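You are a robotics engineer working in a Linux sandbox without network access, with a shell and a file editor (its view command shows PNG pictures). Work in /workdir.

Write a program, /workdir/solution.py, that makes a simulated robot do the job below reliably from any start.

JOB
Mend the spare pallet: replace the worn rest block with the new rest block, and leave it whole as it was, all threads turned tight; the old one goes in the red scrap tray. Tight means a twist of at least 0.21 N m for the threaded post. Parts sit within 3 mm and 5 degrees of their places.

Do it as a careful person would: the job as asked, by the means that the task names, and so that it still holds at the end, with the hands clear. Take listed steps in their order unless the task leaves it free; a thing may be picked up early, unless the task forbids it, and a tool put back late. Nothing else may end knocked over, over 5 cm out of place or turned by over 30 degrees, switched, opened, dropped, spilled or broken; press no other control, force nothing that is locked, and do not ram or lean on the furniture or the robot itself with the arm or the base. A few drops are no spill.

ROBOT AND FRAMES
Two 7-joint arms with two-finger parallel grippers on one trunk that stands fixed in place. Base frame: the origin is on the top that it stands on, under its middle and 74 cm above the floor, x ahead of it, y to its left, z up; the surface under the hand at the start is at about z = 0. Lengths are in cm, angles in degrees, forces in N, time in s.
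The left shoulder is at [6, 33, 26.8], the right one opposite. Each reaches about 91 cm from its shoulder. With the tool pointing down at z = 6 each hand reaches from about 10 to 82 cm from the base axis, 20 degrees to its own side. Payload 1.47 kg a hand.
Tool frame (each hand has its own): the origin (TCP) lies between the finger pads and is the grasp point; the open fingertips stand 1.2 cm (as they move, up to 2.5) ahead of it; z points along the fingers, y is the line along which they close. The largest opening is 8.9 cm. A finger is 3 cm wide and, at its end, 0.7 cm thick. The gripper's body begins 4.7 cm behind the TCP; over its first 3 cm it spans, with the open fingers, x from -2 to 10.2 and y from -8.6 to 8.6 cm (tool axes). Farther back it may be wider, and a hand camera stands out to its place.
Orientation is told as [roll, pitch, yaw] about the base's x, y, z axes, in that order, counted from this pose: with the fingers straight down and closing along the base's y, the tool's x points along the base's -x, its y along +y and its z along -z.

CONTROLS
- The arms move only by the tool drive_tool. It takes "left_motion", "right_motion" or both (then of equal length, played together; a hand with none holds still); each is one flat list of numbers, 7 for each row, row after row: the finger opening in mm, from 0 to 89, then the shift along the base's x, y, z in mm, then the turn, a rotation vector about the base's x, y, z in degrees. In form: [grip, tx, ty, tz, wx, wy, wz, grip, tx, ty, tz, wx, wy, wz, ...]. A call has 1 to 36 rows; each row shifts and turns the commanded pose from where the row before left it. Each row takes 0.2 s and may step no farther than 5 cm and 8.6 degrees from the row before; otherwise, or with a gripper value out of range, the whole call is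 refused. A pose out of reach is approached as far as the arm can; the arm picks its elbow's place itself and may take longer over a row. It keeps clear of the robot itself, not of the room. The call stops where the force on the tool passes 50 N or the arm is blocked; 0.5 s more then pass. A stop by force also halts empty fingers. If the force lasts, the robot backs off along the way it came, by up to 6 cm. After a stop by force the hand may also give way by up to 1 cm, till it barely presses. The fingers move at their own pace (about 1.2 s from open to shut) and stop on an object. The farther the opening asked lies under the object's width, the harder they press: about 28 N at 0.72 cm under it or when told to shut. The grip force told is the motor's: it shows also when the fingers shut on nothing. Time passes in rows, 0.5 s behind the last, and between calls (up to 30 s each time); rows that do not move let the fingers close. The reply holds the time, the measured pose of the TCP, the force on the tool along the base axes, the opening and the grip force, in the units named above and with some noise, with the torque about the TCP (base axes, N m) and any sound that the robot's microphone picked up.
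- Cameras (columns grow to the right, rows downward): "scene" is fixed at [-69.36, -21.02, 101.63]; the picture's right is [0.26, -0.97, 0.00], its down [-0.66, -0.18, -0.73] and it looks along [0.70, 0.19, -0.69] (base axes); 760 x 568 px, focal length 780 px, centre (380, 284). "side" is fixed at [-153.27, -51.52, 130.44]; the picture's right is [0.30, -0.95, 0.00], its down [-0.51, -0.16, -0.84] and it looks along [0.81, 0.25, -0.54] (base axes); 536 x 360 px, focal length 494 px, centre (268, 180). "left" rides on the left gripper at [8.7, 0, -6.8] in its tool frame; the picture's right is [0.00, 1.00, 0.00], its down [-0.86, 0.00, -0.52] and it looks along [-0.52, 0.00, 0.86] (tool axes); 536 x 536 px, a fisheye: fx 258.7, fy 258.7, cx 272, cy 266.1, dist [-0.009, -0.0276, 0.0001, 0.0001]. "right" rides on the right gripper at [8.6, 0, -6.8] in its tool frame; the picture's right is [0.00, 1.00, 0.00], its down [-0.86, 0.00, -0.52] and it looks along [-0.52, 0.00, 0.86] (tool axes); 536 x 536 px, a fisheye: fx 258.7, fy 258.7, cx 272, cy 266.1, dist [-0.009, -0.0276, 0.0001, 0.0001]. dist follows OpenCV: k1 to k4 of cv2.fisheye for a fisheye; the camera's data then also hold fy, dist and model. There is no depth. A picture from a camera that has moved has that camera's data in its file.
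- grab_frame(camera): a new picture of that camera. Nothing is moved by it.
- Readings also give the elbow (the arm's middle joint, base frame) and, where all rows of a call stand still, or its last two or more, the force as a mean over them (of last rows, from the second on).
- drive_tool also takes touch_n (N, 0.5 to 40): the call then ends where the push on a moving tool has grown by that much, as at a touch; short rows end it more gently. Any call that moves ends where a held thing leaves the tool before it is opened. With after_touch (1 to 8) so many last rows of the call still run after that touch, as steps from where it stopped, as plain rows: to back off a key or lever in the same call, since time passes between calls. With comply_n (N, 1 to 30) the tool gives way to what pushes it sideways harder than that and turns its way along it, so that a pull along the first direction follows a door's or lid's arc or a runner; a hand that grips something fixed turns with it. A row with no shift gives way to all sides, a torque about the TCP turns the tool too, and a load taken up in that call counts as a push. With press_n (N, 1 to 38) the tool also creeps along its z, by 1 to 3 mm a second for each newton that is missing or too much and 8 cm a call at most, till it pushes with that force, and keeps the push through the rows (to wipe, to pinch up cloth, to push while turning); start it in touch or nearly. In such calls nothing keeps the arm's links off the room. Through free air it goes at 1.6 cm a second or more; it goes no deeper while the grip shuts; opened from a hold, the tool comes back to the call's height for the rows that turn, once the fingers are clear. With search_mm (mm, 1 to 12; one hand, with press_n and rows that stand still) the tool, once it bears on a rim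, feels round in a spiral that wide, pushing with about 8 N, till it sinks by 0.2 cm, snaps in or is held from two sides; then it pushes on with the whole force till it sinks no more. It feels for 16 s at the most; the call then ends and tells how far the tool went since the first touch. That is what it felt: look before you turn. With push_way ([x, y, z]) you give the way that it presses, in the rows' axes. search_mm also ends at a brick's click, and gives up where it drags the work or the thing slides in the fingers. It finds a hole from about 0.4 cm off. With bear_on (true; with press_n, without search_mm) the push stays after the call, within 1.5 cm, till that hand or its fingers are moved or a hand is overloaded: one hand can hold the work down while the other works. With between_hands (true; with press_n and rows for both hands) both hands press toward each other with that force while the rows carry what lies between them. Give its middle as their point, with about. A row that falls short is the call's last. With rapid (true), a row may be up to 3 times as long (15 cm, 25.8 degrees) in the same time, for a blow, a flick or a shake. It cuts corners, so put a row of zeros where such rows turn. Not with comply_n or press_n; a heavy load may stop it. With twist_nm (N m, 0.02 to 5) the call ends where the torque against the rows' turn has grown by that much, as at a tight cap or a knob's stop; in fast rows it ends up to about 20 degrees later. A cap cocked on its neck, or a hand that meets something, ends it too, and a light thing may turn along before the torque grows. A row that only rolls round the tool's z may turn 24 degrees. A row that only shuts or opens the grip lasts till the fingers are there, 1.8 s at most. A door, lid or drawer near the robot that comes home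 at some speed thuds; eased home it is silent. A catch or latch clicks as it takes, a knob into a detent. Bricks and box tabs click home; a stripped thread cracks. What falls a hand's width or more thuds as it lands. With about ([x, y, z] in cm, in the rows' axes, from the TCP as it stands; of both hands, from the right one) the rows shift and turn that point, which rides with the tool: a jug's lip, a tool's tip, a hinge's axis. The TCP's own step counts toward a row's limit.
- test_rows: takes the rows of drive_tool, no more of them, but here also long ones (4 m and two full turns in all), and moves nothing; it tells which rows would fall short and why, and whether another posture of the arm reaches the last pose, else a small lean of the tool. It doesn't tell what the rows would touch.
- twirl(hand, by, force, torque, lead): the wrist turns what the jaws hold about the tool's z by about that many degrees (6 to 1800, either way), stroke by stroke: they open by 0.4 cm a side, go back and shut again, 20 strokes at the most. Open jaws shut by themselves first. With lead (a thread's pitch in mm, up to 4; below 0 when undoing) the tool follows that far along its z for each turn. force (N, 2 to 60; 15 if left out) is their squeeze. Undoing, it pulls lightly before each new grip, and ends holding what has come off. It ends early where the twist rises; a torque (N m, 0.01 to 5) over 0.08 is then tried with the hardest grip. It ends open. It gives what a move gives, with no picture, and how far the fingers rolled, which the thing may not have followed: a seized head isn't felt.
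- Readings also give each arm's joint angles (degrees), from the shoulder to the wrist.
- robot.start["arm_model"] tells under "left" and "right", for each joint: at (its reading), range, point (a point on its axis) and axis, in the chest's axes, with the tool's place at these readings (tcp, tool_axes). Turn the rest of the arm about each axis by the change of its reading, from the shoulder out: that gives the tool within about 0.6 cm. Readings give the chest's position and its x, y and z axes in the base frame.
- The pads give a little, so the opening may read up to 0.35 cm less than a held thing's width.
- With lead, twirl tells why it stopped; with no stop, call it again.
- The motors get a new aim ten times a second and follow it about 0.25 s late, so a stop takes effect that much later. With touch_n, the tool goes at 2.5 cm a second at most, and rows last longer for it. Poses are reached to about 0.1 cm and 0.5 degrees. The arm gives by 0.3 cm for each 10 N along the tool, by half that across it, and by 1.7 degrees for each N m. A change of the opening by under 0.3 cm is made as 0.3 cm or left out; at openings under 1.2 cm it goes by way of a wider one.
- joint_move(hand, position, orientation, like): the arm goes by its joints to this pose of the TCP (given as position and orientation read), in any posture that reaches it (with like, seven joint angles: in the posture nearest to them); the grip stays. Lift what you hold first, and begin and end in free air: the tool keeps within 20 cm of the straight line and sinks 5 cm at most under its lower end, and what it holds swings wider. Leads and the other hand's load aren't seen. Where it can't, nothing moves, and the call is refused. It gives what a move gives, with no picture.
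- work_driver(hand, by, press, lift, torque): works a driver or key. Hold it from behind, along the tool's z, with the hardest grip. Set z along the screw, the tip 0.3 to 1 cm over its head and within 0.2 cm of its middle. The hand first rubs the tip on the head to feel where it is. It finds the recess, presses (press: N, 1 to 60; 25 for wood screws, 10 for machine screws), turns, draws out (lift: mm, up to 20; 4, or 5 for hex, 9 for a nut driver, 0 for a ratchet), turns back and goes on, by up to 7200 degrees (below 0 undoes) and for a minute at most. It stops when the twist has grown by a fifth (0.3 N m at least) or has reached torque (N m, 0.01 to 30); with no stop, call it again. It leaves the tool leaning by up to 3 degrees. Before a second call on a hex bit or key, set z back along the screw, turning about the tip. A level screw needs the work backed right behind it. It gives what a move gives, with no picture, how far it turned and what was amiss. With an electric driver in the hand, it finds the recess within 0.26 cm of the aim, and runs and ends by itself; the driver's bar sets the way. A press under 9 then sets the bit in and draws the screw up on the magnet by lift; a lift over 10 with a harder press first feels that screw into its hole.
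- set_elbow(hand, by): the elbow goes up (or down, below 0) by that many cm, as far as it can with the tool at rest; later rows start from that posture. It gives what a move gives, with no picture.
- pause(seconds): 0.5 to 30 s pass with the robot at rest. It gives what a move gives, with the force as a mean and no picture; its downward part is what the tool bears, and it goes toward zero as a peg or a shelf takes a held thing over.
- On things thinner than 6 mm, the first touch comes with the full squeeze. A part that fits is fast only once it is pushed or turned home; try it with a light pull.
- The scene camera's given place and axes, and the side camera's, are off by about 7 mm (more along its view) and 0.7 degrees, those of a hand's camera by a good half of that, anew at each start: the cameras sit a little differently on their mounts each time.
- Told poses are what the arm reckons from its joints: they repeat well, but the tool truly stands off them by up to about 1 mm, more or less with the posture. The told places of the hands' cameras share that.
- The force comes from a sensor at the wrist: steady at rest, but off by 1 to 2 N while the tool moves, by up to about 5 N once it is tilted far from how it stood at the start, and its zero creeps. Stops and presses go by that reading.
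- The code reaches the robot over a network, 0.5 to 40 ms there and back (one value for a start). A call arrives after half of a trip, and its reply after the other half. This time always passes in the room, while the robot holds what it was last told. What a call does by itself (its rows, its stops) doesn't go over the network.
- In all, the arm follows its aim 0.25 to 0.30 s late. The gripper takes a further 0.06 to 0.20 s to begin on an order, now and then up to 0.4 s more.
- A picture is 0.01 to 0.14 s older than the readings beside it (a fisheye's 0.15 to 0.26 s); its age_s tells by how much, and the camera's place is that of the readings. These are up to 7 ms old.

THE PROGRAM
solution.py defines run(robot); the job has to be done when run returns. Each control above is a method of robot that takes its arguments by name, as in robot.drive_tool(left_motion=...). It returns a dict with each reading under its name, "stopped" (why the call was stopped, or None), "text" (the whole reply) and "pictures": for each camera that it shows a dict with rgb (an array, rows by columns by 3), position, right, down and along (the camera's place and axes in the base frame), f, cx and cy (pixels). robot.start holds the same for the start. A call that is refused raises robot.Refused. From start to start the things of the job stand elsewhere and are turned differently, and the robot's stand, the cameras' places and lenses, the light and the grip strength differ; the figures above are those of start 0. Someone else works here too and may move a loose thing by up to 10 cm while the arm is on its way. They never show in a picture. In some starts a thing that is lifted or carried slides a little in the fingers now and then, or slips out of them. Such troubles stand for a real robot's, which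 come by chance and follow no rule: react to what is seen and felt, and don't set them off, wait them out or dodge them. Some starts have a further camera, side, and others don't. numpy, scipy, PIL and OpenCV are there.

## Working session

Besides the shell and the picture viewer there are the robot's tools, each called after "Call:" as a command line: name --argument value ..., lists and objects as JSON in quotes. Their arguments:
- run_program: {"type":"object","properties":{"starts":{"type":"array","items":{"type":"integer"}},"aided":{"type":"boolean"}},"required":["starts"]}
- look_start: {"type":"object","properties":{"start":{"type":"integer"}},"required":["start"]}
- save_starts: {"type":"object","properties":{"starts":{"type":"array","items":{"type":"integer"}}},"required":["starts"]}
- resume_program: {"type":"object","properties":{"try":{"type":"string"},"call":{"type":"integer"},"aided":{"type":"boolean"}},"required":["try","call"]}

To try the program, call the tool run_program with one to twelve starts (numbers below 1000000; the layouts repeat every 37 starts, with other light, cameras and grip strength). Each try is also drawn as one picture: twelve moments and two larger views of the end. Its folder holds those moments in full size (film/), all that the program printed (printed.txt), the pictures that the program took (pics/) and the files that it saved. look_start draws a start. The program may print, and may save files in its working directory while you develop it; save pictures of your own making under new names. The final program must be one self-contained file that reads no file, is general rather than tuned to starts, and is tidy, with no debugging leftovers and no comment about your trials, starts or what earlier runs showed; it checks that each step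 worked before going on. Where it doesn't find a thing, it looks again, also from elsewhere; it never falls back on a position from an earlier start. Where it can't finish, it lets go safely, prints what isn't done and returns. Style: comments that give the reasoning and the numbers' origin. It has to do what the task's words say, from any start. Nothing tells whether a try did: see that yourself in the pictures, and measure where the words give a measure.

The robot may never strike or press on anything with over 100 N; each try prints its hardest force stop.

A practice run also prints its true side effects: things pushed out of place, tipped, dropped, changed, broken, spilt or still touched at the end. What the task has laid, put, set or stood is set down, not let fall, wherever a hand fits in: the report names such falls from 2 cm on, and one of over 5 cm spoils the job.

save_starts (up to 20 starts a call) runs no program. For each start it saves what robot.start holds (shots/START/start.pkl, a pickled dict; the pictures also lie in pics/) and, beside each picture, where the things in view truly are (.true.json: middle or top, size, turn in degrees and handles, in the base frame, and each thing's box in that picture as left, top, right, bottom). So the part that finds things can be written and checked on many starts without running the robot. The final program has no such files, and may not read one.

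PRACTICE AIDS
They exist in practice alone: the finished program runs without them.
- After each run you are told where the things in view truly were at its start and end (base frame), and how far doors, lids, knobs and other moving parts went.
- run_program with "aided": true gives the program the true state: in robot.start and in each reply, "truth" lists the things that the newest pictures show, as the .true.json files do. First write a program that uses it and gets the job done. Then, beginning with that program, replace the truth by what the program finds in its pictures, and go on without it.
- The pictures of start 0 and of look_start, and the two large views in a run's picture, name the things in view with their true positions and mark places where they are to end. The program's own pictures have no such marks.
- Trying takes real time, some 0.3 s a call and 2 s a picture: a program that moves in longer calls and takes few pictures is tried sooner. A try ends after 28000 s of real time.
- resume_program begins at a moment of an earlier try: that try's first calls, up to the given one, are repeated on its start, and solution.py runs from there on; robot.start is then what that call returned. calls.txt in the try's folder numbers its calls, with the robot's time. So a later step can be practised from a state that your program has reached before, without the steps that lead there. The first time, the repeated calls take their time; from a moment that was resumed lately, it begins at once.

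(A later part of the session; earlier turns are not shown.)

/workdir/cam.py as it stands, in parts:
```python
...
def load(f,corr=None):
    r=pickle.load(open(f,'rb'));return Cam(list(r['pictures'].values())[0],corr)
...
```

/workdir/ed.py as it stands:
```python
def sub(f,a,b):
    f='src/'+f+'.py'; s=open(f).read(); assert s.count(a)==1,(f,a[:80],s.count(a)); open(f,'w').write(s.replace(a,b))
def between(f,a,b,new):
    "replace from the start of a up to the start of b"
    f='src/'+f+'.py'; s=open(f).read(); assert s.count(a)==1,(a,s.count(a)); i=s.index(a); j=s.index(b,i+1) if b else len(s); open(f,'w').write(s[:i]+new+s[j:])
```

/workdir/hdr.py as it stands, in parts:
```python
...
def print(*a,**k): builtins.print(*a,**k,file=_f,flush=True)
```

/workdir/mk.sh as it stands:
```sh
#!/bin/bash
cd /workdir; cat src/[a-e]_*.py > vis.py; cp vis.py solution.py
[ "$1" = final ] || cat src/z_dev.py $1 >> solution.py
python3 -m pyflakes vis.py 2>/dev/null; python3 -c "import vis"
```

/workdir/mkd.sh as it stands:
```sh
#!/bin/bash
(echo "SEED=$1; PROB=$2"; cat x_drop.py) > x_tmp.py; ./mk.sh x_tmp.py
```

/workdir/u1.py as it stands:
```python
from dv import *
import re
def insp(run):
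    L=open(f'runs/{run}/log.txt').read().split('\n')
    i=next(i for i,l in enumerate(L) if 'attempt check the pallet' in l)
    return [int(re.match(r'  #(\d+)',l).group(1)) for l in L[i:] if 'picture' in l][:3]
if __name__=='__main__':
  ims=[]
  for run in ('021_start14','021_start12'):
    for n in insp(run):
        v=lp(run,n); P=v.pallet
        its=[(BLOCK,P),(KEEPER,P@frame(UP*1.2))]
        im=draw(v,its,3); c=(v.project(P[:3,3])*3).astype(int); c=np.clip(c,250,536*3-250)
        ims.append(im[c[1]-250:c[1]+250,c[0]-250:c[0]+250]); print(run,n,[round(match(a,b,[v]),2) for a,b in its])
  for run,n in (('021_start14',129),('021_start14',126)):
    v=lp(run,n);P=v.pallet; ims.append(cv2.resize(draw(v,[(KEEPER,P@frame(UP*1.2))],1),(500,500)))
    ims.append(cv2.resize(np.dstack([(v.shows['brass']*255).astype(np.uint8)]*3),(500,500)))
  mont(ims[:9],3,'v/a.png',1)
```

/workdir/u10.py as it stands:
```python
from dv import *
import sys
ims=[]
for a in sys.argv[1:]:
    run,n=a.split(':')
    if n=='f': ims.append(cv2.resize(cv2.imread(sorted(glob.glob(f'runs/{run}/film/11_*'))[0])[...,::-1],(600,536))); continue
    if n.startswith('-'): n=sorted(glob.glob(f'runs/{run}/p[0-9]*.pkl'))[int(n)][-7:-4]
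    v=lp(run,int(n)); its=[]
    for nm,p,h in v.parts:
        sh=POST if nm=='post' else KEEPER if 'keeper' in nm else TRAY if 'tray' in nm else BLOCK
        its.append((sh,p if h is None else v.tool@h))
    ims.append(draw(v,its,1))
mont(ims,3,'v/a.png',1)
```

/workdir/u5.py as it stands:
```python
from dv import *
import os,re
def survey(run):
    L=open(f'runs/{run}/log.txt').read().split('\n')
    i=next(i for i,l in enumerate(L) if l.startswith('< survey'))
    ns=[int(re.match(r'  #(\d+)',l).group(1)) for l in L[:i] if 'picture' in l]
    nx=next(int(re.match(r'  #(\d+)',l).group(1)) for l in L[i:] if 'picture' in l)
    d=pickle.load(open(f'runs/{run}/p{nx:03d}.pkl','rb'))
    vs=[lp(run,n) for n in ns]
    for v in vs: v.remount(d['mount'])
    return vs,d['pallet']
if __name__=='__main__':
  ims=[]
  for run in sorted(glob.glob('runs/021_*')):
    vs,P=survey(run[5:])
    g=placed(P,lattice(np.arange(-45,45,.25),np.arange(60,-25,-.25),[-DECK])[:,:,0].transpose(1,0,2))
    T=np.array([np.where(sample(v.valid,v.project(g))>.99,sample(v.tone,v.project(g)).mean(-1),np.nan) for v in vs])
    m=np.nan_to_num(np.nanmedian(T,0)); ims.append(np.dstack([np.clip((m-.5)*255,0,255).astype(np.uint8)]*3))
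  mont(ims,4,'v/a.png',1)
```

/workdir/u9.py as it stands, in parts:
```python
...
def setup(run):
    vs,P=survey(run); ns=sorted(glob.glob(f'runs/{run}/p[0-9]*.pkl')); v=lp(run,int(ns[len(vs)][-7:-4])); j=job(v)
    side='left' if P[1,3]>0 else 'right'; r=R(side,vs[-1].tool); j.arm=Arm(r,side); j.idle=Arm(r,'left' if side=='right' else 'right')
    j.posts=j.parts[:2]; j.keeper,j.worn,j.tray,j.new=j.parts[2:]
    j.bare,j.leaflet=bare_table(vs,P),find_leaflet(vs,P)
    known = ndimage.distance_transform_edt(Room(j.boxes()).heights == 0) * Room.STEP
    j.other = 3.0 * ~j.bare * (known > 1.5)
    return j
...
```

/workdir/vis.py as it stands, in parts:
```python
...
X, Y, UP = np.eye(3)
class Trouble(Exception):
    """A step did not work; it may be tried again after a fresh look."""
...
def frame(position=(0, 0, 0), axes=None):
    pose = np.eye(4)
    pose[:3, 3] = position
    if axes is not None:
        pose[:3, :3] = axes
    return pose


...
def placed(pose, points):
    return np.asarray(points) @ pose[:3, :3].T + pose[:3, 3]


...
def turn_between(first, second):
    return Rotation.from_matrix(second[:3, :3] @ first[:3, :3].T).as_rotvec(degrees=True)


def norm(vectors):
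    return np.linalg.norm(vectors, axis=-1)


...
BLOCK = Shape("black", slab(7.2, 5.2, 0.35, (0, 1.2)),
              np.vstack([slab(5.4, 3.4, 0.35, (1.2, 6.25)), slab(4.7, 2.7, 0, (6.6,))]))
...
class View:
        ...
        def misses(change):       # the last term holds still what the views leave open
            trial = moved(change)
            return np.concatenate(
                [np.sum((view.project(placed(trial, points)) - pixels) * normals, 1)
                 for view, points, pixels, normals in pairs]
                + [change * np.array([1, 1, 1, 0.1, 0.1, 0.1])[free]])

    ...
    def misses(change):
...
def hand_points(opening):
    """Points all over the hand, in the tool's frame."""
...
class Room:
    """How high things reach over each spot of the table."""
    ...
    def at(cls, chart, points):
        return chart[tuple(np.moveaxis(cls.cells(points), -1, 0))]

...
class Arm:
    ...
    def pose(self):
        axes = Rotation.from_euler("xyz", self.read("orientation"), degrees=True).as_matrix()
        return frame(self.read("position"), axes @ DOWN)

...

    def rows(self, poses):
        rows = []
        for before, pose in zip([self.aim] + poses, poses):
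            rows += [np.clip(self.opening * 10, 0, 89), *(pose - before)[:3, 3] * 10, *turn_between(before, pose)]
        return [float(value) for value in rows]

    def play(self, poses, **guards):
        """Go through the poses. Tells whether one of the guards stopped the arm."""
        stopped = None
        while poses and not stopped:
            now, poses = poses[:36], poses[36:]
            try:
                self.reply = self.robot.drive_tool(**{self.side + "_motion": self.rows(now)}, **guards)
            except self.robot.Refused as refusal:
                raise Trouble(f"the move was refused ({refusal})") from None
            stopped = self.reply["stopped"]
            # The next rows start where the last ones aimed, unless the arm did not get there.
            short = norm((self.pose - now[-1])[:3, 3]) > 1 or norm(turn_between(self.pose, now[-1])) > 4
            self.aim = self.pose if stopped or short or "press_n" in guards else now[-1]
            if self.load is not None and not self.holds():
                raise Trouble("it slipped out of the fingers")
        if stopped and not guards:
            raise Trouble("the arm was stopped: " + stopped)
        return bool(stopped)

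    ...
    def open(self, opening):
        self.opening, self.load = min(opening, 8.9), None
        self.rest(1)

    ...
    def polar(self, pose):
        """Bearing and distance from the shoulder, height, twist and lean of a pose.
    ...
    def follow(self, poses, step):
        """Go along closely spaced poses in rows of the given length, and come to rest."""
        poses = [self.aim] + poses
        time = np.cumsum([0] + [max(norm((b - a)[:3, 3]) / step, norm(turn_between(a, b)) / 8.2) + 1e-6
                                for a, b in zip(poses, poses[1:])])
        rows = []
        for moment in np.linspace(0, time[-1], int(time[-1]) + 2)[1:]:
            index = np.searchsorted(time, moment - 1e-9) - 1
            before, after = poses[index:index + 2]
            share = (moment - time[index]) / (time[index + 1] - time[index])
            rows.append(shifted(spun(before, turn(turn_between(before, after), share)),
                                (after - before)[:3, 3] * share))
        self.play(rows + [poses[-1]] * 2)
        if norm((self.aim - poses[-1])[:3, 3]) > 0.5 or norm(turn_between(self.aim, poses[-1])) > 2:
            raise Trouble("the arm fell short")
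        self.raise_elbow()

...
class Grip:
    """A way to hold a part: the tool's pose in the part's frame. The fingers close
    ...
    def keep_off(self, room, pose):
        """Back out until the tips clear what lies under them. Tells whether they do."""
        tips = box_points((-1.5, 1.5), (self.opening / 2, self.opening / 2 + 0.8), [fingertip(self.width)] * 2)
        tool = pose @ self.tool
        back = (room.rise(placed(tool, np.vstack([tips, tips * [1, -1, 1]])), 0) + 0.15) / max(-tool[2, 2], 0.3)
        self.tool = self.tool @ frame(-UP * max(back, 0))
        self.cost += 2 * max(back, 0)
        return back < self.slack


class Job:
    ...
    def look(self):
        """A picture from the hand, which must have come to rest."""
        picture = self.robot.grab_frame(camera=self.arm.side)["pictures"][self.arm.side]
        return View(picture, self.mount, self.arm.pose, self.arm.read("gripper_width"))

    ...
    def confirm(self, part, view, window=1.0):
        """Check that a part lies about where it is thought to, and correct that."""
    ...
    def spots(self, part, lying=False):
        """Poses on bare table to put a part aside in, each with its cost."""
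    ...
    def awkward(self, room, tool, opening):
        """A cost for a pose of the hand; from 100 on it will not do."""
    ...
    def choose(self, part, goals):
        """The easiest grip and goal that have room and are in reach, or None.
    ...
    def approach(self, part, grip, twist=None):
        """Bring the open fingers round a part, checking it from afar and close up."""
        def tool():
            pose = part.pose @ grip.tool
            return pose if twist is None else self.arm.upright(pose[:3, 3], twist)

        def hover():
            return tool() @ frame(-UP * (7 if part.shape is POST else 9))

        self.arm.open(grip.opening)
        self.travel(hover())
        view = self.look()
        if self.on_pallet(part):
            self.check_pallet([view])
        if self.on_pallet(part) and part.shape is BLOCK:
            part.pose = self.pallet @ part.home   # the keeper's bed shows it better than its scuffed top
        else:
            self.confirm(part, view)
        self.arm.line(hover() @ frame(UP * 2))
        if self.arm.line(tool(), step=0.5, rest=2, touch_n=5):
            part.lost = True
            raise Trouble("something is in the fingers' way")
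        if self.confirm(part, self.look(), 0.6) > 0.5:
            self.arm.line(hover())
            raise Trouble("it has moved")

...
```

```bash
cd /workdir && cat src/b_vis.py
```

```text
# ---------------------------------------------------------------- seeing

def ramp(value, zero, one):
    return np.clip((value - zero) / (one - zero), 0, 1)


def sample(image, pixels):
    """Interpolated values of an image at pixel positions; 0 outside it."""
    flat = np.clip(pixels.reshape(-1, 2), -9, 9999).astype(np.float32)
    count = len(flat)
    grid = np.resize(flat, (count // 1024 + 1, 1024, 2))   # remap limits each side's length
    values = cv2.remap(image, grid, None, cv2.INTER_LINEAR)
    return values.reshape(-1, *image.shape[2:])[:count].reshape(pixels.shape[:-1] + image.shape[2:])


class View:
    """A picture, its camera, and for each colour how well each pixel shows it."""

    def __init__(self, picture, mount=np.zeros(6), tool=None, opening=None):
        self.focal = np.array([picture["f"], picture.get("fy", picture["f"])])
        self.centre = np.array([picture["cx"], picture["cy"]])
        self.dist = picture.get("dist")
        axes = np.array([picture["right"], picture["down"], picture["along"]]).T
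        self.told = frame(picture["position"], Rotation.from_matrix(axes).as_matrix())
        self.remount(mount)
        self.screens = []         # (pose, size) boxes that may hide what is looked for
        rgb = picture["rgb"].astype(np.float32)
        self.valid = np.ones(rgb.shape[:2], np.float32)
        if tool is not None:
            self.hide_hand(tool, opening)
        # Most of any picture is grey table or wall: dividing by that grey takes
        # out brightness and colour cast.
        pixels = rgb[self.valid > 0][::7]
        grey = np.median(pixels[(pixels.min(1) > 0.72 * pixels.max(1)) & (pixels.min(1) > 50)], 0)
        self.light = (rgb / grey) ** 2.2          # blur is even-handed only in linear light
        self.tone = cv2.GaussianBlur(rgb / grey, (0, 0), 0.7)
        red, green, blue = np.moveaxis(self.tone, 2, 0)
        self.shows = {
            "blue": ramp((blue - np.maximum(red, green)) / (blue + 0.2), 0.2, 0.35),
            "red": ramp((red - np.maximum(green, blue)) / (red + 0.2), 0.2, 0.35),
            "black": ramp(self.tone.max(2), 0.6, 0.4),
            # In glare, red and green both run into their limit.
            "brass": ramp((green - blue) / (red + 0.2), 0.08, 0.16)
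            * np.maximum(ramp(red - green, 0, 0.06), ramp(rgb[..., 0], 235, 248)),
        }

    def remount(self, mount):
        self.pose = self.told @ nudge(mount)
        self.eye = self.pose[:3, 3]

    def project(self, points):
        seen = (points - self.eye) @ self.pose[:3, :3]
        if self.dist is None:
            return self.centre + self.focal * seen[..., :2] / np.maximum(seen[..., 2:], 1e-3)
        angle = np.minimum(np.arctan2(norm(seen[..., :2]), seen[..., 2]), 1.5)
        radius = angle * np.polyval([*self.dist[::-1], 1], angle ** 2)
        return self.centre + self.focal * unit(seen[..., :2]) * radius[..., None]

    def hide_hand(self, tool, opening):
        """Rule out the fisheye's black rim, the gripper's body and its fingers."""
        height, width = self.valid.shape
        rows, columns = np.mgrid[:height, :width]
        self.valid[np.hypot(columns - width / 2, rows - height / 2) > width / 2 - 6] = 0
        self.valid[int(self.project(placed(tool, [3.3, 0, -4.7]))[1]):] = 0
        inner, tip = opening / 2 - 0.1, fingertip(opening) + 0.15
        pad = lattice((-1.7, 1.7), (inner, inner + 1.3), (tip, -3.0))
        links = lattice((-2.2, 2.2), (inner, inner + 3.2), (-2.0, -4.7))
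        for side, piece in itertools.product((1, -1), (pad, links)):
            self.hide(placed(tool, piece.reshape(-1, 3) * [1, side, 1]))

    def hide(self, points):
        """Rule out the part of the picture that the points span."""
        cv2.fillConvexPoly(self.valid, cv2.convexHull(self.project(points).astype(np.int32)), 0)


def fingertip(opening):
    """How far the tips stand ahead of the TCP. They swing on links 5.7 cm long:
    1.2 cm when wide open, 2.5 cm when nearly shut."""
    return np.sqrt(5.7 ** 2 - (opening / 2 - 0.75) ** 2) - 3.14


def agreement(views, colour, points):
    """For each point, the share of views that show the colour there. Half a view
    is added against it, so that one view alone counts for less than several."""
    votes = count = 0
    for view in views:
        pixels = view.project(points)
        valid = sample(view.valid, pixels)
        votes, count = votes + valid * sample(view.shows[colour], pixels), count + valid
    return votes / (count + 0.5)


def outline(shape, pose, view):
    """Points of the shape (in its own frame) that make its outline in the view,
    their pixels, and the outward normals in the picture."""
    eye = placed(inverse(pose), view.eye)
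    ahead = unit(unit(shape.vertices - eye).mean(0))
    across = np.linalg.svd(ahead[None])[2][1:]

    def flat(points):        # a pinhole picture, in which edges stay straight
        return (points - eye) @ across.T / np.maximum((points - eye) @ ahead, 0.1)[:, None]

    hulls = [piece[cv2.convexHull(flat(piece).astype(np.float32), returnPoints=False).ravel()]
             for piece in shape.pieces]
    points, beside = [], []
    for hull in hulls:
        edges = np.roll(hull, -1, 0) - hull
        along = np.r_[0, np.cumsum(norm(edges))]
        marks = np.linspace(0, along[-1], 70, endpoint=False) + 0.1
        index = np.minimum(np.searchsorted(along, marks) - 1, len(hull) - 1)
        on_edge = hull[index] + unit(edges[index]) * (marks - along[index])[:, None]
        outward = unit(np.cross(edges[index], on_edge - eye))
        outward *= np.sign(np.sum(outward * (on_edge - hull.mean(0)), 1))[:, None]
        bare = np.ones(len(marks), bool)
        for other in hulls:
            if other is not hull:
                ring = flat(other).astype(np.float32)
                bare &= [cv2.pointPolygonTest(ring, tuple(map(float, spot)), False) < 0
                         for spot in flat(on_edge + 0.15 * outward)]
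        points.append(on_edge[bare])
        beside.append(np.stack([unit(edges[index]), outward], 1)[bare])
    points, beside = np.vstack(points), np.vstack(beside)
    pixels = view.project(placed(pose, points))
    along, outward = np.moveaxis(view.project(placed(pose, points[:, None] + 0.01 * beside)), 1, 0) - pixels
    normals = unit(along[:, ::-1] * [1, -1])
    normals *= np.sign(np.sum(normals * outward, 1))[:, None]
    keep = sample(view.valid, pixels[:, None] + normals[:, None] * [[-3], [3]]).min(1) > 0.9
    for screen in view.screens:
        keep &= ~crosses(*screen, view.eye, placed(pose, points))
    return points[keep], pixels[keep], normals[keep]


def match(shape, pose, views, band=2.5, shifts=np.zeros(3)):
    """0 to 1: the share of the outline with the colour just inside and not just
    outside. With an array of small shifts of the pose, one share for each."""
    steps = []
    for view in views:
        points, _, normals = outline(shape, pose, view)
        pixels = view.project(placed(pose, points) + shifts[..., None, :])
        beside = np.stack([pixels - band * normals, pixels + band * normals])
        step = np.subtract(*sample(view.shows[shape.colour], beside))
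        if shape.colour == "black":       # glare greys it and shadow darkens the table, but a contrast stays
            inside, outside = sample(view.tone, beside).max(-1)
            step = np.maximum(step, ramp(outside / (inside + 0.05), 1.3, 1.8) * ramp(inside, 0.9, 0.7))
        steps.append(step)
    steps = np.concatenate(steps, -1)
    return steps.sum(-1) / max(steps.shape[-1], 30)


def edges_near(shape, pose, view, window):
    """Pair outline points with the colour's edges within the window (cm)."""
    points, pixels, normals = outline(shape, pose, view)
    reach = int(window * view.focal[0] / norm(placed(pose, shape.middle) - view.eye)) + 2
    offsets = np.arange(-reach - 3, reach + 4)
    line = pixels[:, None] + normals[:, None] * offsets[:, None]
    shown = sample(view.shows[shape.colour], line)
    step = ndimage.correlate1d(shown, np.array([1, 1, 1, 0, -1, -1, -1]) / 3, mode="nearest")
    step *= ndimage.minimum_filter1d(sample(view.valid, line), 5)
    best = np.argmax(step * (1 - 0.4 * np.abs(offsets) / reach), 1)
    good = step[np.arange(len(best)), best] > 0.5
    points, normals, pixels = points[good], normals[good], line[np.arange(len(best)), best][good]
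    # To a fraction of a pixel: the light across the edge is a blend of the light
    # on its two sides, and the inner share adds up to the edge's place.
    offsets = np.arange(-2.75, 3, 0.5)
    for _ in range(2):
        light = sample(view.light, pixels[:, None] + normals[:, None] * offsets[:, None])
        inner, outer = light[:, :2].mean(1, keepdims=True), light[:, -2:].mean(1, keepdims=True)
        share = np.sum((light - outer) * (inner - outer), 2) / (norm(inner - outer) ** 2 + 1e-6)
        pixels = pixels + normals * np.clip(share.sum(1) * 0.5 - 3, -1.5, 1.5)[:, None]
    return points, pixels, normals


# What a fit may change, of the three shifts and the three turns.
FLAT, SHIFT, STANDING, LOOSE = [0, 1, 5], [0, 1, 2], [0, 1, 2, 5], [0, 1, 2, 3, 4, 5]


def fit(shape, pose, views, free, window=0.8):
    """Move the pose until the shape's outline lies on the edges in all views."""
    first = pose
    for reach in (window, window, window / 2, window / 4, 0.1, 0.1):
        pairs = [(view, *edges_near(shape, pose, view, reach)) for view in views]

        def moved(change):
            six = np.zeros(6)
            six[free] = change
            return shifted(spun(pose, turn(six[3:], 1), placed(pose, shape.middle)), six[:3])

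        def misses(change):       # the last term holds still what the views leave open
            trial = moved(change)
            return np.concatenate(
                [np.sum((view.project(placed(trial, points)) - pixels) * normals, 1)
                 for view, points, pixels, normals in pairs]
                + [change * np.array([1, 1, 1, 0.1, 0.1, 0.1])[free]])

        pose = moved(least_squares(misses, np.zeros(len(free)), loss="cauchy",
                                   f_scale=0.3 + 3 * reach, max_nfev=8).x)
    if shape is POST:             # nothing shows how it is turned about its axis
        pose = pose @ level([0, 0, 0], bearing(first[:3, 0] @ pose[:3, :3]))
    return pose


def lying_ways(shape):
    """The turns in which the shape can come to rest, upright first."""
    if shape is POST:
        ways = [(np.eye(3), [0]), (turn(Y, 90), range(0, 180, 10))]
    elif shape is BLOCK:          # on a side it rests on flange and top, 10 degrees past level
        ways = [(np.eye(3), range(0, 180, 15))]
        ways += [(turn(axis, 100), range(0, 360, 20)) for axis in (X, Y)]
        ways += [(turn(X, 180), range(0, 180, 20))]
    else:
        ways = [(np.eye(3), range(0, 180, 10))]
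    return [turn(UP, yaw) @ way for way, yaws in ways for yaw in yaws]


def search(shape, views, centre, reach, taken, likely=()):
    """The best fitting pose of the shape within reach of a point, or None.

    Where all views show the shape's colour, there may be something of that
    colour. Each such clump is tried with the shape in each way it can lie, and so
    are the likely poses. Taken are (pose, size) boxes that hold something else."""
    step = 0.8
    grid = square(centre, reach, step, np.arange(0.5, shape.size[2] + 5, step))
    filled = agreement(views, shape.colour, grid) > 0.68
    for pose, size in taken:
        filled &= box_distance(pose, size, grid) > 0.5
    labels, count = ndimage.label(filled)
    sizes = np.bincount(labels.ravel(), minlength=count + 1)[1:]
    found = [fit(shape, pose, views, free, 1.6) for pose in likely for free in (FLAT, LOOSE)]
    for label in np.argsort(-sizes)[:4]:
        if sizes[label] * step ** 3 < 0.1 * shape.size.prod():
            break
        # Glare and dark neighbours put a clump's middle up to 2.5 cm off.
        middle, tries = grid[labels == label + 1].mean(0), []
        for axes in lying_ways(shape):
            rest = -((shape.vertices - shape.middle) @ axes[2]).min()
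            pose = frame([*middle[:2], rest], axes) @ frame(-shape.middle)
            shifts = square((0, 0), 2.4, step, [*RESTS, max(middle[2] - rest, DECK / 2)]).reshape(-1, 3)
            scores = match(shape, pose, views, 4, shifts)
            tries.append((scores.max(), shifted(pose, shifts[np.argmax(scores)])))
        tries.sort(key=lambda pair: -pair[0])
        found += [fit(shape, pose, views, LOOSE, 1.2) for _, pose in tries[:3]]
    # An outline tells little of a small tilt, so each find is also tried level.
    for pose in [pose for pose in found if tilt(pose) < 25]:
        rest = RESTS[np.argmin(np.abs(RESTS - pose[2, 3]))]
        pose = level([*pose[:2, 3], rest], bearing(pose[:3, 0]))
        found += [fit(shape, pose, views, free) for free in (FLAT, STANDING)]
    # A tilt has to fit clearly better than a level pose to be believed.
    found = [(match(shape, pose, views) - 0.01 * min(tilt(pose), 5), pose) for pose in found
             if all(box_distance(*box, placed(pose, shape.middle)) > 0.3 for box in taken)
             and placed(pose, shape.vertices)[:, 2].min() > -1]
    score, pose = max(found, key=lambda pair: pair[0], default=(0, None))
    return pose if score > 0.52 else None


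def box_distance(pose, size, points):
    """Distance of points from a box that stands on the pose's origin."""
    beyond = np.abs(placed(inverse(pose), points) - UP * size[2] / 2) - np.asarray(size) / 2
    return norm(np.maximum(beyond, 0)) + np.minimum(beyond.max(-1), 0)


def crosses(pose, size, eye, points):
    """Whether the lines of sight to the points pass through such a box."""
    start, ends = (placed(inverse(pose), each) - UP * size[2] / 2 for each in (eye, points))
    shares = (np.multiply.outer([-0.5, 0.5], size)[:, None] - start) / (ends - start + 1e-9)
    enter, leave = shares.min(0).max(1), shares.max(0).min(1)
    return (enter < np.minimum(leave, 1)) & (leave > 0)


def guess_seat(views):
    """The point midway between two blue uprights 12 cm apart, or None."""
    grid = lattice(np.arange(0, 70, 0.75), np.arange(-65, 65, 0.75), np.linspace(6, 17.5, 6))
    # The views are not calibrated yet, which blurs a post by about 1 cm.
    blue = ndimage.maximum_filter(agreement(views, "blue", grid).mean(2), 2)
    spots = grid[:, :, 0][blue > 0.2] * [1, 1, 0]
    blue = blue[blue > 0.2]
    best = np.argsort(-blue)[:400]
    spots, blue = spots[best], blue[best]
    paired = np.abs(norm(spots[:, None] - spots) - 12) < 1
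    if not paired.any():
        return None
    first, second = np.unravel_index(np.argmax(paired * np.outer(blue, blue)), paired.shape)
    return (spots[first] + spots[second]) / 2


def hole_map(view, grid, step):
    """How well each point of a level grid looks like the middle of a corner hole."""
    pixels = view.project(grid)
    image = sample(view.tone, pixels).mean(-1)
    half = int(round(0.8 / step))
    disc = np.hypot(*np.mgrid[-half:half + 1, -half:half + 1]) * step > HOLE_RADIUS
    template = cv2.GaussianBlur(disc.astype(np.float32), (0, 0), 0.07 / step)
    score = np.pad(cv2.matchTemplate(image, template, cv2.TM_CCOEFF_NORMED), half)
    dark = image < 0.6 * ndimage.maximum_filter(image, 2 * half)
    return np.nan_to_num(score) * dark * sample(view.valid, pixels)


def holes_near(pallet, view, reach):
    """(hole, pixel) for each corner hole that shows about where the pose says."""
    found = []
    angles = np.radians(np.arange(0, 360, 15))
    spokes = np.c_[np.cos(angles), np.sin(angles), 0 * angles]
    radii = np.arange(0.11, 0.9, 0.02)
    for hole, expected in zip(HOLES, placed(pallet, HOLES)):
        grid = square(expected, reach + 0.8, 0.05, [DECK])[:, :, 0]
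        score = hole_map(view, grid, 0.05)
        if score.max() < 0.75:
            continue
        middle = grid[np.unravel_index(np.argmax(score), score.shape)]
        for _ in range(2):        # the dark length of each spoke gives the rim
            light = sample(view.tone, view.project(middle + spokes[:, None] * radii[:, None])).mean(-1)
            dark, bright = light[:, :4].mean(), light[:, -4:].mean(1, keepdims=True)
            rim = 0.1 + 0.02 * (1 - np.clip((light - dark) / np.maximum(bright - dark, 0.01), 0, 1)).sum(1)
            middle = middle + 2 * (rim[:, None] * spokes).mean(0)
        if rim.std() < 0.05 and abs(rim.mean() - HOLE_RADIUS) < 0.12:
            found.append((hole, view.project(middle)))
    return found


def hole_pattern(view, centre, yaw):
    """(score, pose) of the best fit of the pallet's holes to those in one view."""
    step = 0.1
    grid = square(centre, 34, step, [DECK])[:, :, 0]
    score = hole_map(view, grid, step).astype(np.float32)
    peaks = (score == ndimage.maximum_filter(score, 15)) & (score > 0.7)
    spots = grid[peaks][np.argsort(-score[peaks])[:30]]
    # A camera that is a degree off on its mount distorts the pattern by about 0.5 cm.
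    score = ndimage.maximum_filter(score, 15)
    found = []
    for first, second in itertools.combinations(spots, 2):
        for one, other in itertools.permutations(HOLES, 2):
            if abs(norm(second - first) - norm(other - one)) < 1.2:
                pose = (level((first + second) / 2, bearing(second - first) - bearing(other - one))
                        @ frame(-(one + other) / 2))
                shown = sample(score, (placed(pose, HOLES) - grid[0, 0])[:, 1::-1] / step)
                side = -norm(pose[:2, 3] - centre[:2]) / 30 if yaw is None else pose[:3, 0] @ heading(yaw)
                if (shown > 0.7).sum() >= 3:
                    found.append((shown.sum() + 0.3 * side, pose))
    return max(found, key=lambda pair: pair[0], default=(0, None))


def search_pallet(views, centre, yaw=None):
    """The pallet's pose from the pattern of its holes, or None. The pattern is
    alike after half a turn: the seat is the side nearer to the given yaw or,
    without one, to the centre."""
    found = sorted((hole_pattern(view, centre, yaw) for view in views), key=lambda pair: -pair[0])
    best = found[0][1]
    if best is None:
        return None
    alike = [pose[:3, 3] for _, pose in found if pose is not None and gap(pose, best) < 5]
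    return frame(np.mean(alike, 0), best[:3, :3])


def fit_pallet(pallet, views, mount=None):
    """The pallet's pose by its holes, or None if too few of them bear it out.
    A given mount (the camera's error on the hand) is fitted along, in place."""
    reach = 0.8 if mount is None else 3.0     # an unknown mount can shift a view by 2 cm
    seen = [(view, hole, pixel) for view in views for hole, pixel in holes_near(pallet, view, reach)]
    if len({tuple(hole) for _, hole, _ in seen}) < 2:
        return None

    def moved(change):
        return pallet @ level([change[0], change[1], 0], change[2])

    def misses(change):
        if mount is not None:
            for view in views:
                view.remount(change[3:])
        pose = moved(change)
        # The mount is off by about 0.4 cm and 0.4 degrees, a hole by 0.2 pixels.
        return np.concatenate([view.project(placed(pose, hole)) - pixel for view, hole, pixel in seen]
                              + [change[3:] * 0.2 / 0.4])

    result = least_squares(misses, np.zeros(3) if mount is None else np.r_[0, 0, 0, mount],
                           loss="soft_l1", f_scale=0.3)
    if np.median(np.abs(misses(result.x)[:2 * len(seen)])) > 1.0:
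        return None
    if mount is not None:
        mount[:] = result.x[3:]
    return moved(result.x)
```

```bash
cd /workdir && python3 u10.py 026_start71:247 026_start71:250 026_start71:338 026_start66:-1 026_start66:-2 026_start66:-3
```

```text
(no output)
```

View /workdir/v/a.png

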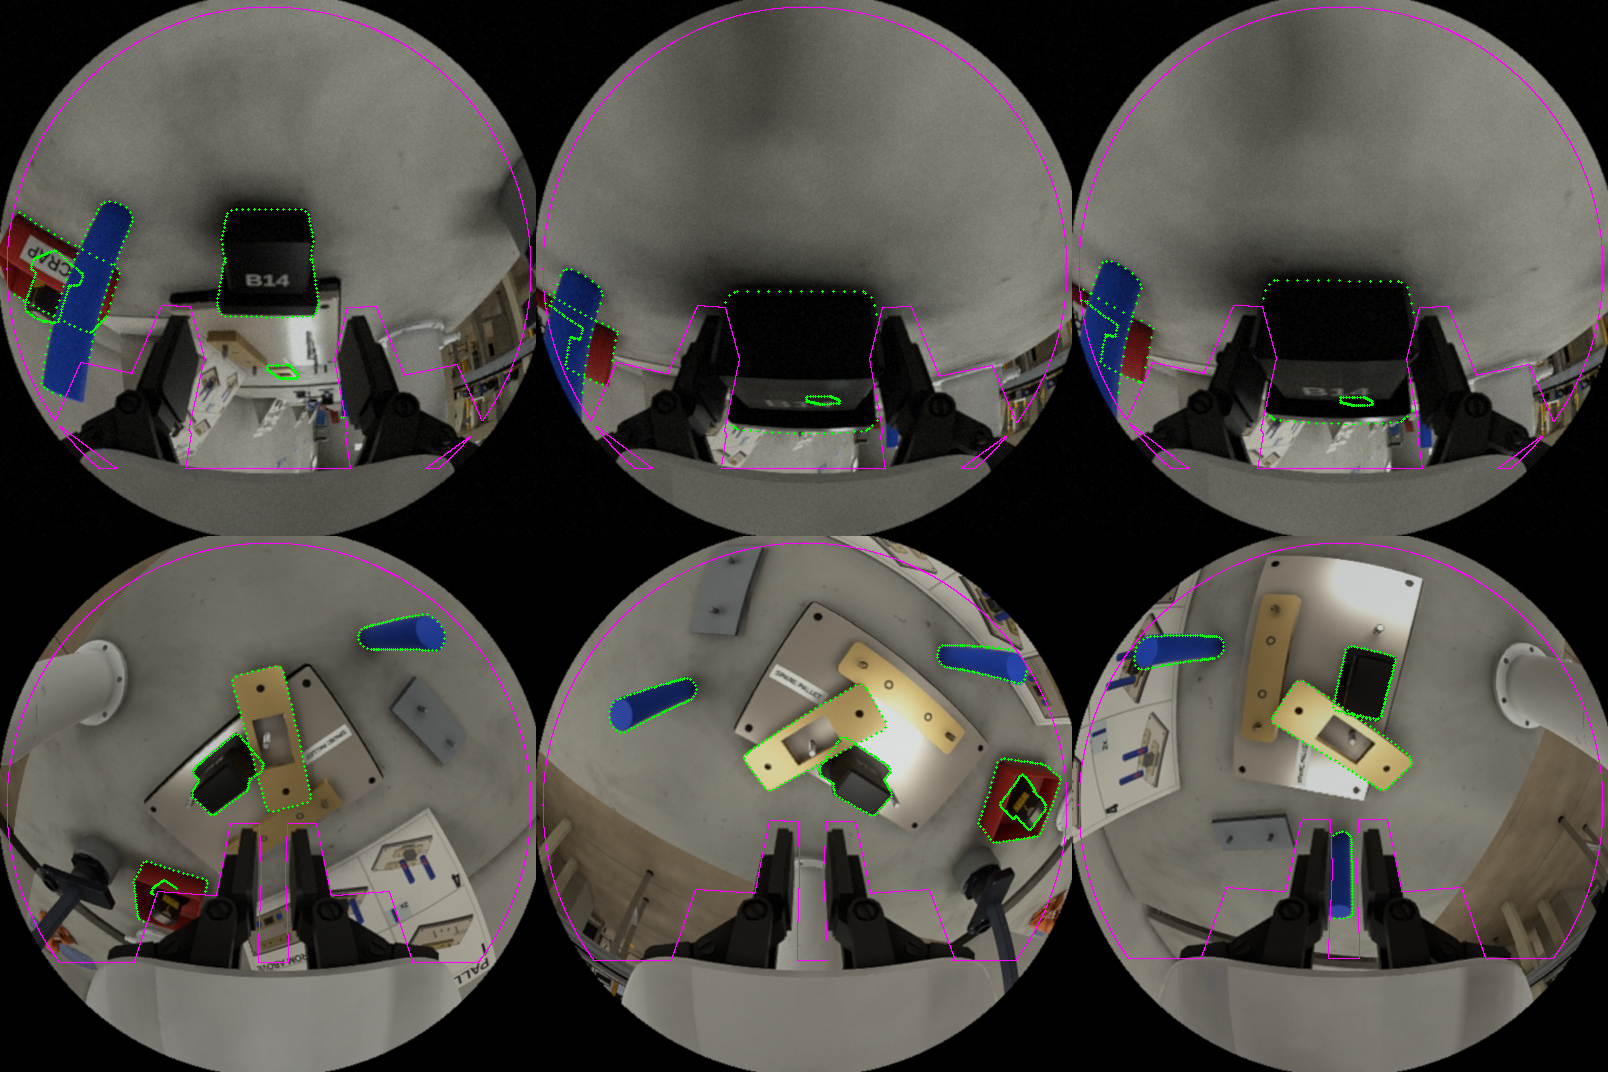

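```bash
cd /workdir && cat u7.py | head -30; cat > u21.py <<'E'
from u9 import *
import sys
def state(run,n):
    j=setup(run); v=lp(run,n); j.pallet=v.pallet
    for q,(nm,p,h) in zip(j.parts,v.parts): q.pose=p; q.in_hand=h
    d=pickle.load(open(f'runs/{run}/room.pkl','rb')); j.bare,j.other=d['bare'],d['other']
    j.reserved=j.spots(j.keeper)[0][0][:3,3]
    return j
if __name__=='__main__':
    j=state(sys.argv[1],int(sys.argv[2])); q=j.parts[int(sys.argv[3])]; print(q.name,F(q.pose))
    room=j.room(q)
    for way in itertools.product((90,270),(0,12,-12,24,-24),(0,4.5,-4.5,6,-6)):
        g=Grip(q.shape,*way); ok=g.keep_off(room,q.pose); T=q.pose@g.tool
        P=placed(T,hand_points(g.opening)); r=Room.at(room.padded[0],P)-P[:,2]; i=r.argmax()
        print(way,ok,round(g.cost,1),round(j.awkward(room,T,g.opening)),hand_points(g.opening)[i],P[i],round(r[i],2),round(j.arm.polar(T)[3]))
E
python3 u21.py 026_start66 391 2
```

```text
from u1 import *
def job(v):
    j=Job(None); j.pallet=v.pallet; j.parts=[]
    k=0
    for n,p,h in v.parts:
        sh=POST if n=='post' else KEEPER if 'keeper' in n else TRAY if 'tray' in n else BLOCK
        q=Part(n,sh,p,STUDS[k] if sh is POST else 0); k+=sh is POST; q.in_hand=h; j.parts.append(q)
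    j.posts=j.parts[:2]; j.keeper,j.worn,j.tray,j.new=(j.parts[2:]+[None]*4)[:4]; j.idle=type('A',(),{'aim':frame([29,-33*np.sign(j.pallet[1,3]),36])})
    return j
if __name__=='__main__':
  for run in sorted(glob.glob('runs/021_*')):
    run=run[5:]
    try: vs=[lp(run,n) for n in insp(run)]
    except StopIteration: continue
    j=job(vs[0]); s=run
    for q in j.parts:
        if j.on_pallet(q):
            T=fit(q.shape,j.pallet@q.home,j.screened(vs,q),STANDING); s+=f" {q.name[:4]} {match(q.shape,T,vs):.2f} {(inverse(j.pallet@q.home)@T)[:3,3]}"
    print(s)
  for n in (129,149):
    v=lp('021_start14',n); j=job(v); q=j.parts[2]; T=fit(KEEPER,q.pose,j.screened([v],q),FLAT,.6); print(F(T),match(KEEPER,T,[v]))
  for ns in ((154,157,160),(174,177,180)):
    vs=[lp('021_start14',n) for n in ns]; j=job(vs[0]); q=j.parts[2]; j.screened(vs,q)
    print(F(search(KEEPER,vs,q.middle,20,[(j.pallet @ frame([0, 11, -DECK]), (17.5, 4.6, DECK + 1.2))],[j.pallet@q.home,q.pose])))
keeper plate [32.02 26.69  3.24]y-70.0t9.2
(90, 0, 0) False 11.1 5 [-1.5  -4.6   1.68] [28.66 24.64  9.9 ] -0.9 121
(90, 0, 4.5) False 14.9 5 [ 1.5  -3.8   1.68] [29.89 23.45  9.59] -0.59 128
(90, 0, -4.5) False 5.7 5 [1.5  4.6  1.68] [34.38 33.95  3.08] -0.68 114
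(90, 0, 6) False 7.2 13 [ 1.8 -6.8 -2. ] [27.42 21.22  9.19] -0.19 132
(90, 0, -6) False 7.5 4 [0.5  4.6  1.68] [34.22 34.44  3.19] -0.79 110
(90, 12, 0) False 11.5 5 [-1.5  -3.8   1.68] [29.67 24.11  9.68] -0.68 122
(90, 12, 4.5) False 14.4 5 [ 1.8 -5.8 -2. ] [28.68 22.21 13.58] -4.58 129
(90, 12, -4.5) False 5.6 5 [-1.5   4.6   1.68] [35.28 31.35  3.08] -0.68 113
(90, 12, 6) False 7.6 13 [-1.5   4.6   1.68] [38.88 21.52  4.48] -0.68 131
(90, 12, -6) False 7.5 5 [-1.5   4.6   1.68] [34.8  32.74  3.08] -0.68 110
(90, -12, 0) False 11.7 5 [1.5  4.6  1.68] [35.98 31.21  8.28] -5.88 119
(90, -12, 4.5) True 5.0 106 [ 1.5  -3.8   0.62] [29.62 22.76  5.5 ] 3.5 130
(90, -12, -4.5) False 6.2 6 [1.5  4.6  1.68] [34.45 33.74  3.06] -0.66 114
(90, -12, 6) True 6.9 106 [ 1.8 -5.8 -2. ] [28.15 21.89  8.42] 0.58 132
(90, -12, -6) False 8.0 5 [1.5  4.6  1.68] [33.94 35.2   3.06] -0.66 110
(90, 24, 0) False 12.3 6 [-1.5  -3.8   1.68] [29.95 23.27  9.57] -0.57 124
(90, 24, 4.5) False 14.5 7 [-1.5   4.6   1.68] [39.12 22.1   7.99] -4.19 130
(90, 24, -4.5) False 6.1 8 [-1.5   4.6   1.68] [35.21 31.55  3.06] -0.66 113
(90, 24, 6) False 8.2 14 [-1.5   4.6   1.68] [38.83 21.67  4.46] -0.66 131
(90, 24, -6) False 8.0 6 [-1.5   4.6   1.68] [34.74 32.91  3.06] -0.66 110
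(90, -24, 0) False 13.8 6 [1.5  4.6  1.68] [35.61 32.35  8.54] -6.14 117
(90, -24, 4.5) True 4.8 107 [ 1.5  -3.8  -0.44] [29.59 23.03  6.03] 2.97 131
(90, -24, -4.5) False 6.5 7 [1.5  4.6  1.68] [34.5  33.56  3.01] -0.61 114
(90, -24, 6) False 7.4 107 [ 1.8 -4.8 -2. ] [28.91 22.64  8.01] 0.99 133
(90, -24, -6) False 8.4 6 [1.5  4.6  1.68] [33.98 35.06  3.01] -0.61 111
(270, 0, 0) False 11.1 2 [1.5  4.6  1.68] [28.66 24.64  9.9 ] -0.9 -59
(270, 0, 4.5) False 14.9 2 [-1.5   3.8   1.68] [29.89 23.45  9.59] -0.59 -52
(270, 0, -4.5) False 5.7 3 [-1.5  -4.6   1.68] [34.38 33.95  3.08] -0.68 -66
(270, 0, 6) False 7.2 9 [-1.8  6.8 -2. ] [27.42 21.22  9.19] -0.19 -48
(270, 0, -6) False 7.5 2 [-0.5  -4.6   1.68] [34.22 34.44  3.19] -0.79 -70
(270, 12, 0) False 11.7 3 [-1.5  -4.6   1.68] [35.98 31.21  8.28] -5.88 -61
(270, 12, 4.5) True 5.0 103 [-1.5   3.8   0.62] [29.62 22.76  5.5 ] 3.5 -50
(270, 12, -4.5) False 6.2 4 [-1.5  -4.6   1.68] [34.45 33.74  3.06] -0.66 -66
(270, 12, 6) True 6.9 103 [-1.8  5.8 -2. ] [28.15 21.89  8.42] 0.58 -48
(270, 12, -6) False 8.0 3 [-1.5  -4.6   1.68] [33.94 35.2   3.06] -0.66 -70
(270, -12, 0) False 11.5 2 [1.5  3.8  1.68] [29.67 24.11  9.68] -0.68 -58
(270, -12, 4.5) False 14.4 2 [-1.8  5.8 -2. ] [28.68 22.21 13.58] -4.58 -51
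(270, -12, -4.5) False 5.6 3 [ 1.5  -4.6   1.68] [35.28 31.35  3.08] -0.68 -67
(270, -12, 6) False 7.6 9 [ 1.5  -4.6   1.68] [38.88 21.52  4.48] -0.68 -49
(270, -12, -6) False 7.5 3 [ 1.5  -4.6   1.68] [34.8  32.74  3.08] -0.68 -70
(270, 24, 0) False 13.8 4 [-1.5  -4.6   1.68] [35.61 32.35  8.54] -6.14 -63
(270, 24, 4.5) True 4.8 104 [-1.5   3.8  -0.44] [29.59 23.03  6.03] 2.97 -49
(270, 24, -4.5) False 6.5 5 [-1.5  -4.6   1.68] [34.5  33.56  3.01] -0.61 -66
(270, 24, 6) False 7.4 104 [-1.8  4.8 -2. ] [28.91 22.64  8.01] 0.99 -47
(270, 24, -6) False 8.4 4 [-1.5  -4.6   1.68] [33.98 35.06  3.01] -0.61 -69
(270, -24, 0) False 12.3 3 [1.5  3.8  1.68] [29.95 23.27  9.57] -0.57 -56
(270, -24, 4.5) False 14.5 11 [ 10.4   1.8 -10. ] [38.    8.98 17.1 ] -3.4 -50
(270, -24, -4.5) False 6.1 6 [ 4.    5.06 -4.7 ] [28.16 24.52  9.46] -0.46 -67
(270, -24, 6) False 8.2 102 [10.4   1.8  -8.75] [37.45  8.86 12.39] 1.31 -49
(270, -24, -6) False 8.0 6 [ 1.5  -4.6   1.68] [34.74 32.91  3.06] -0.66 -70
```

```bash
cd /workdir && cat > e1.py <<'E'
from ed import *
sub('e_job','''        self.tool = self.tool @ frame(-UP * max(back, 0))
        self.cost += 2 * max(back, 0)
        return back < self.slack
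''','''        self.tool = self.tool @ frame(-UP * np.clip(back, 0, self.slack))
        self.cost += 2 * max(back, 0)
        return back < self.slack + 0.3        # the arm gives by that much at 10 N
''')
sub('e_job','''        if self.confirm(part, self.look(), 0.6) > 0.5:
''','''        if part.shape is BLOCK and part.lying:
            return            # the fingers and their shadow now hide its outline
        if self.confirm(part, self.look(), 0.6) > 0.5:
''')
E
python3 e1.py; ./mk.sh; python3 - <<'E'
import glob,re,numpy as np
for f in sorted(glob.glob('/workdir/runs/026*/log.txt')):
    D=[list(map(float,re.findall(r'-?\d+\.\d*',l))) for l in open(f) if l.startswith('drift')]
    D=np.array(D); print(f,len(D),np.abs(D).max(0),D[:8].mean(0).round(2),D[-8:].mean(0).round(2), sum('ELBOW' in l for l in open(f)))
E
python3 - <<'E'
import os; os.chdir('/workdir'); import sys; sys.path.insert(0,'.')
from u21 import *
j=state('026_start66',391); q=j.parts[2]; c=j.choose(q,j.spots(q)); print(F(c[0].tool),F(c[1]))
E
```

```text
/workdir/runs/026_start66/log.txt 53 [0.12 0.3  0.43 0.71 0.38 0.44] [-0.02 -0.01  0.06 -0.08  0.03 -0.07] [ 0.    0.02  0.01 -0.    0.04 -0.05] 18
/workdir/runs/026_start71/log.txt 45 [0.22 0.21 0.45 0.42 0.4  0.59] [-0.05  0.02 -0.02 -0.08  0.    0.1 ] [-0.19 -0.15  0.37 -0.   -0.01  0.39] 13
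/workdir/runs/026_start72/log.txt 34 [0.1  0.45 0.24 0.38 0.52 1.81] [-0.03 -0.03 -0.02  0.03  0.02 -0.05] [-0.01 -0.   -0.02 -0.04 -0.03  0.54] 17
/workdir/runs/026_start73/log.txt 38 [0.11 0.08 0.32 0.35 0.34 0.72] [-0.04 -0.    0.01 -0.09  0.01 -0.01] [ 0.02  0.02 -0.03  0.01  0.04  0.26] 11
[-4.5  0.   2.6]y-0.0t180.0 [28.02 42.56  0.  ]y45.0t0.0
```

```bash
cd /workdir && for s in 71 72; do echo == $s; grep -E '^drift|ELBOW|STOP|press_n' runs/026_start$s/log.txt | sed -e 's/ q .*//' | cut -c1-90 | awk '/ELBOW/{printf "E "; next} /^  #/{printf "S "; next} {print}' | sed 's/  */ /g' | tr -d '[]' | sed 's/drift//' | paste - - | head -30; done
```

```text
== 71
  0.04 0.03 -0.04 0. 0. 0.	E  -0.08 0.05 0.  -0.1 -0.02 0. 
 -0.07 0.02 -0.02 -0.14 0.01 0.1 	 -0.06 0.05 -0.03 -0.13 -0.06 0.2 
E  -0.04 0.03 -0.04 -0.02 0.1 0.2 	E  -0.04 0.02 -0.05 -0.13 0.16 0.1 
 -0.05 -0.04 -0.1  -0.07 -0.07 0.05	 -0.08 -0. 0.15 -0.09 -0.11 0.16
S   0. -0.05 -0.13 -0.16 0.27 -0.17	E   0.07 -0.02 0.24  0.07 -0.31 0.06
S  0.03 0.05 0.  -0. 0.1 -0.16	E  0.04 0.03 0.02  0.2 0. -0.27
E   0.01 -0.02 -0.04  0.11 -0.09 -0.08	  0.03 0.01 -0.05 -0.17 0.14 -0.18
  0.02 -0.02 -0.05 -0.07 -0.07 0.12	 -0.04 0.03 -0.05 -0.12 0.19 -0.02
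  0.04 0.04 -0.03 0.05 0.12 0.16	S  -0.01 0.03 -0.09  0.1 0. -0.16
E   0.07 -0.02 -0.11  0. 0.4 -0.46	S E  -0. 0. -0.04 -0.22 0.06 0.3 
 -0.06 0.01 -0.03 -0.42 -0.19 0.24	 -0.07 0. -0.05 -0.26 0.32 -0.08
  0. -0.03 -0.1  -0.14 -0.14 0.22	 -0.01 -0.03 -0.09  0.09 -0.04 0.12
E   0. -0.03 -0.18 -0.26 0.22 0.21	S S  -0.13 -0.02 -0.12  0.22 -0.04 -0.09
 -0.16 -0.02 -0.12 -0.16 0.38 -0.09	 -0.16 0.03 -0.12 -0.08 0.06 0.01
 -0.12 -0.05 -0.07 0.16 0.18 0.43	 -0.15 -0.06 0.04  0.12 -0.08 0.01
 -0.17 -0.04 -0.03 0.03 0.14 0.21	E  -0.15 -0.04 -0.07 -0.12 -0.16 0.31
 -0.16 -0.13 0.01  0.24 -0.2 0.14	 -0.16 -0.04 0.15 -0.02 0.1 0.04
E  -0.18 -0.05 0.11 -0.11 0.17 0.14	 -0.15 -0.07 0.13 -0.34 -0.11 0.14
 -0.13 -0.08 0.13 -0.08 -0.22 0.31	 -0.19 -0.15 0.31 0.08 0.12 0.16
E  -0.16 -0.14 0.23 -0.05 0.08 0.16	 -0.16 -0.13 0.28 -0.2 -0.1 0.26
 -0.19 -0.08 0.38 -0.06 -0.13 0.52	E  -0.22 -0.14 0.43  0.12 -0.08 0.59
 -0.19 -0.15 0.45 -0.05 0.08 0.49	 -0.21 -0.17 0.4  0. 0. 0.49
 -0.22 -0.21 0.45  0.15 -0.07 0.46	
== 72
 -0.02 -0.04 -0.03  0. 0. -0.	E  -0.02 -0.06 -0.04  0.22 0.02 -0.13
 -0.03 -0.04 -0.04 -0.08 -0.06 -0.03	 -0.05 -0.03 -0.03  0.2 0.03 -0.03
E  -0.06 0.01 -0.02 -0.09 0.03 -0.03	E  -0.05 -0.01 -0.03  0.01 0.14 -0.13
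E  -0.02 -0. -0.09 -0.07 0.12 0.04	 -0.02 -0.04 0.16  0.08 -0.12 -0.08
S   0.02 -0.04 -0.04 0. 0. 0.26	E  -0.03 -0.01 0.17 -0.01 -0.1 0.32
S E  -0.03 -0.01 0.01  0.07 -0.07 -0.02	 -0.06 -0.02 -0.02  0.14 -0.14 -0.21
S E  -0.07 -0.02 0.03 0.14 0.14 0.08	 -0.05 -0.02 -0.05 -0.07 0.09 0.31
 -0.07 0.02 0.01 -0.02 0.1 0.01	S E  -0.1 0.04 -0.13  0.11 -0.17 0.07
E  -0.07 0.08 -0.07  0. -0. 0.06	S  -0.05 0.07 0.06 -0.07 0.21 0.11
 -0. 0.02 0.01  0.1 0.38 -0.03	E  -0.01 0.1 -0.01 -0.01 -0.1 0.01
E  -0.03 0.06 -0.03 -0.09 0.04 -0.09	E  0.02 0.01 0.  0. 0. 0.11
 -0.04 0.03 -0.04  0.19 -0.05 -0.09	 -0.04 0.02 -0.03 -0. -0.14 -0.3 
S S E   0.03 0.45 -0.24  0.38 -0.34 -1.42	E   0.05 0.42 -0.19  0.17 0.36 -1.81
S S E  -0. -0.02 -0.15 -0.1 -0. 0.18	E   0. -0. -0.1 -0.08 -0.06 0.1 
S   0.05 0.06 -0.15  0.26 -0.52 -0.27	S  -0.01 -0.03 0.04 0.11 0.09 0.25
S S  -0.01 -0.03 -0.02 -0.22 0.02 1.01	 -0.03 -0.01 0.09 -0.09 -0.05 0.99
 -0.02 0.01 0.06 -0.13 0.18 1.19	E  -0.03 0.01 0.08 -0.08 0.12 0.89
```

```bash
cd /workdir && cat > e1.py <<'E'
from ed import *
sub('d_arm','''            short = norm((self.pose - now[-1])[:3, 3]) > 1 or norm(turn_between(self.pose, now[-1])) > 4
            self.aim = self.pose if stopped or short or "press_n" in guards else now[-1]
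''','''            self.aim = self.pose if stopped or self.misses(now[-1], 1, 4) or "press_n" in guards else now[-1]
''')
sub('d_arm','''    def rows(self, poses):
''','''    def misses(self, goal, distance, degrees):
        return norm((self.pose - goal)[:3, 3]) > distance or norm(turn_between(self.pose, goal)) > degrees

    def rows(self, poses):
''')
sub('d_arm','''        if norm((self.aim - poses[-1])[:3, 3]) > 0.5 or norm(turn_between(self.aim, poses[-1])) > 2:
            raise Trouble("the arm fell short")
''','''        if self.misses(poses[-1], 1, 4):
            raise Trouble("the arm fell short")
        if self.misses(self.aim, 0.25, 0.8):      # more than friction leaves: the aim was reckoned wrongly
            self.aim = self.pose
''')
E
python3 e1.py; ./mkd.sh 1 "(0.35,0.5,0.5,0.5,0.5,0.35)"
```

```text
(no output)
```

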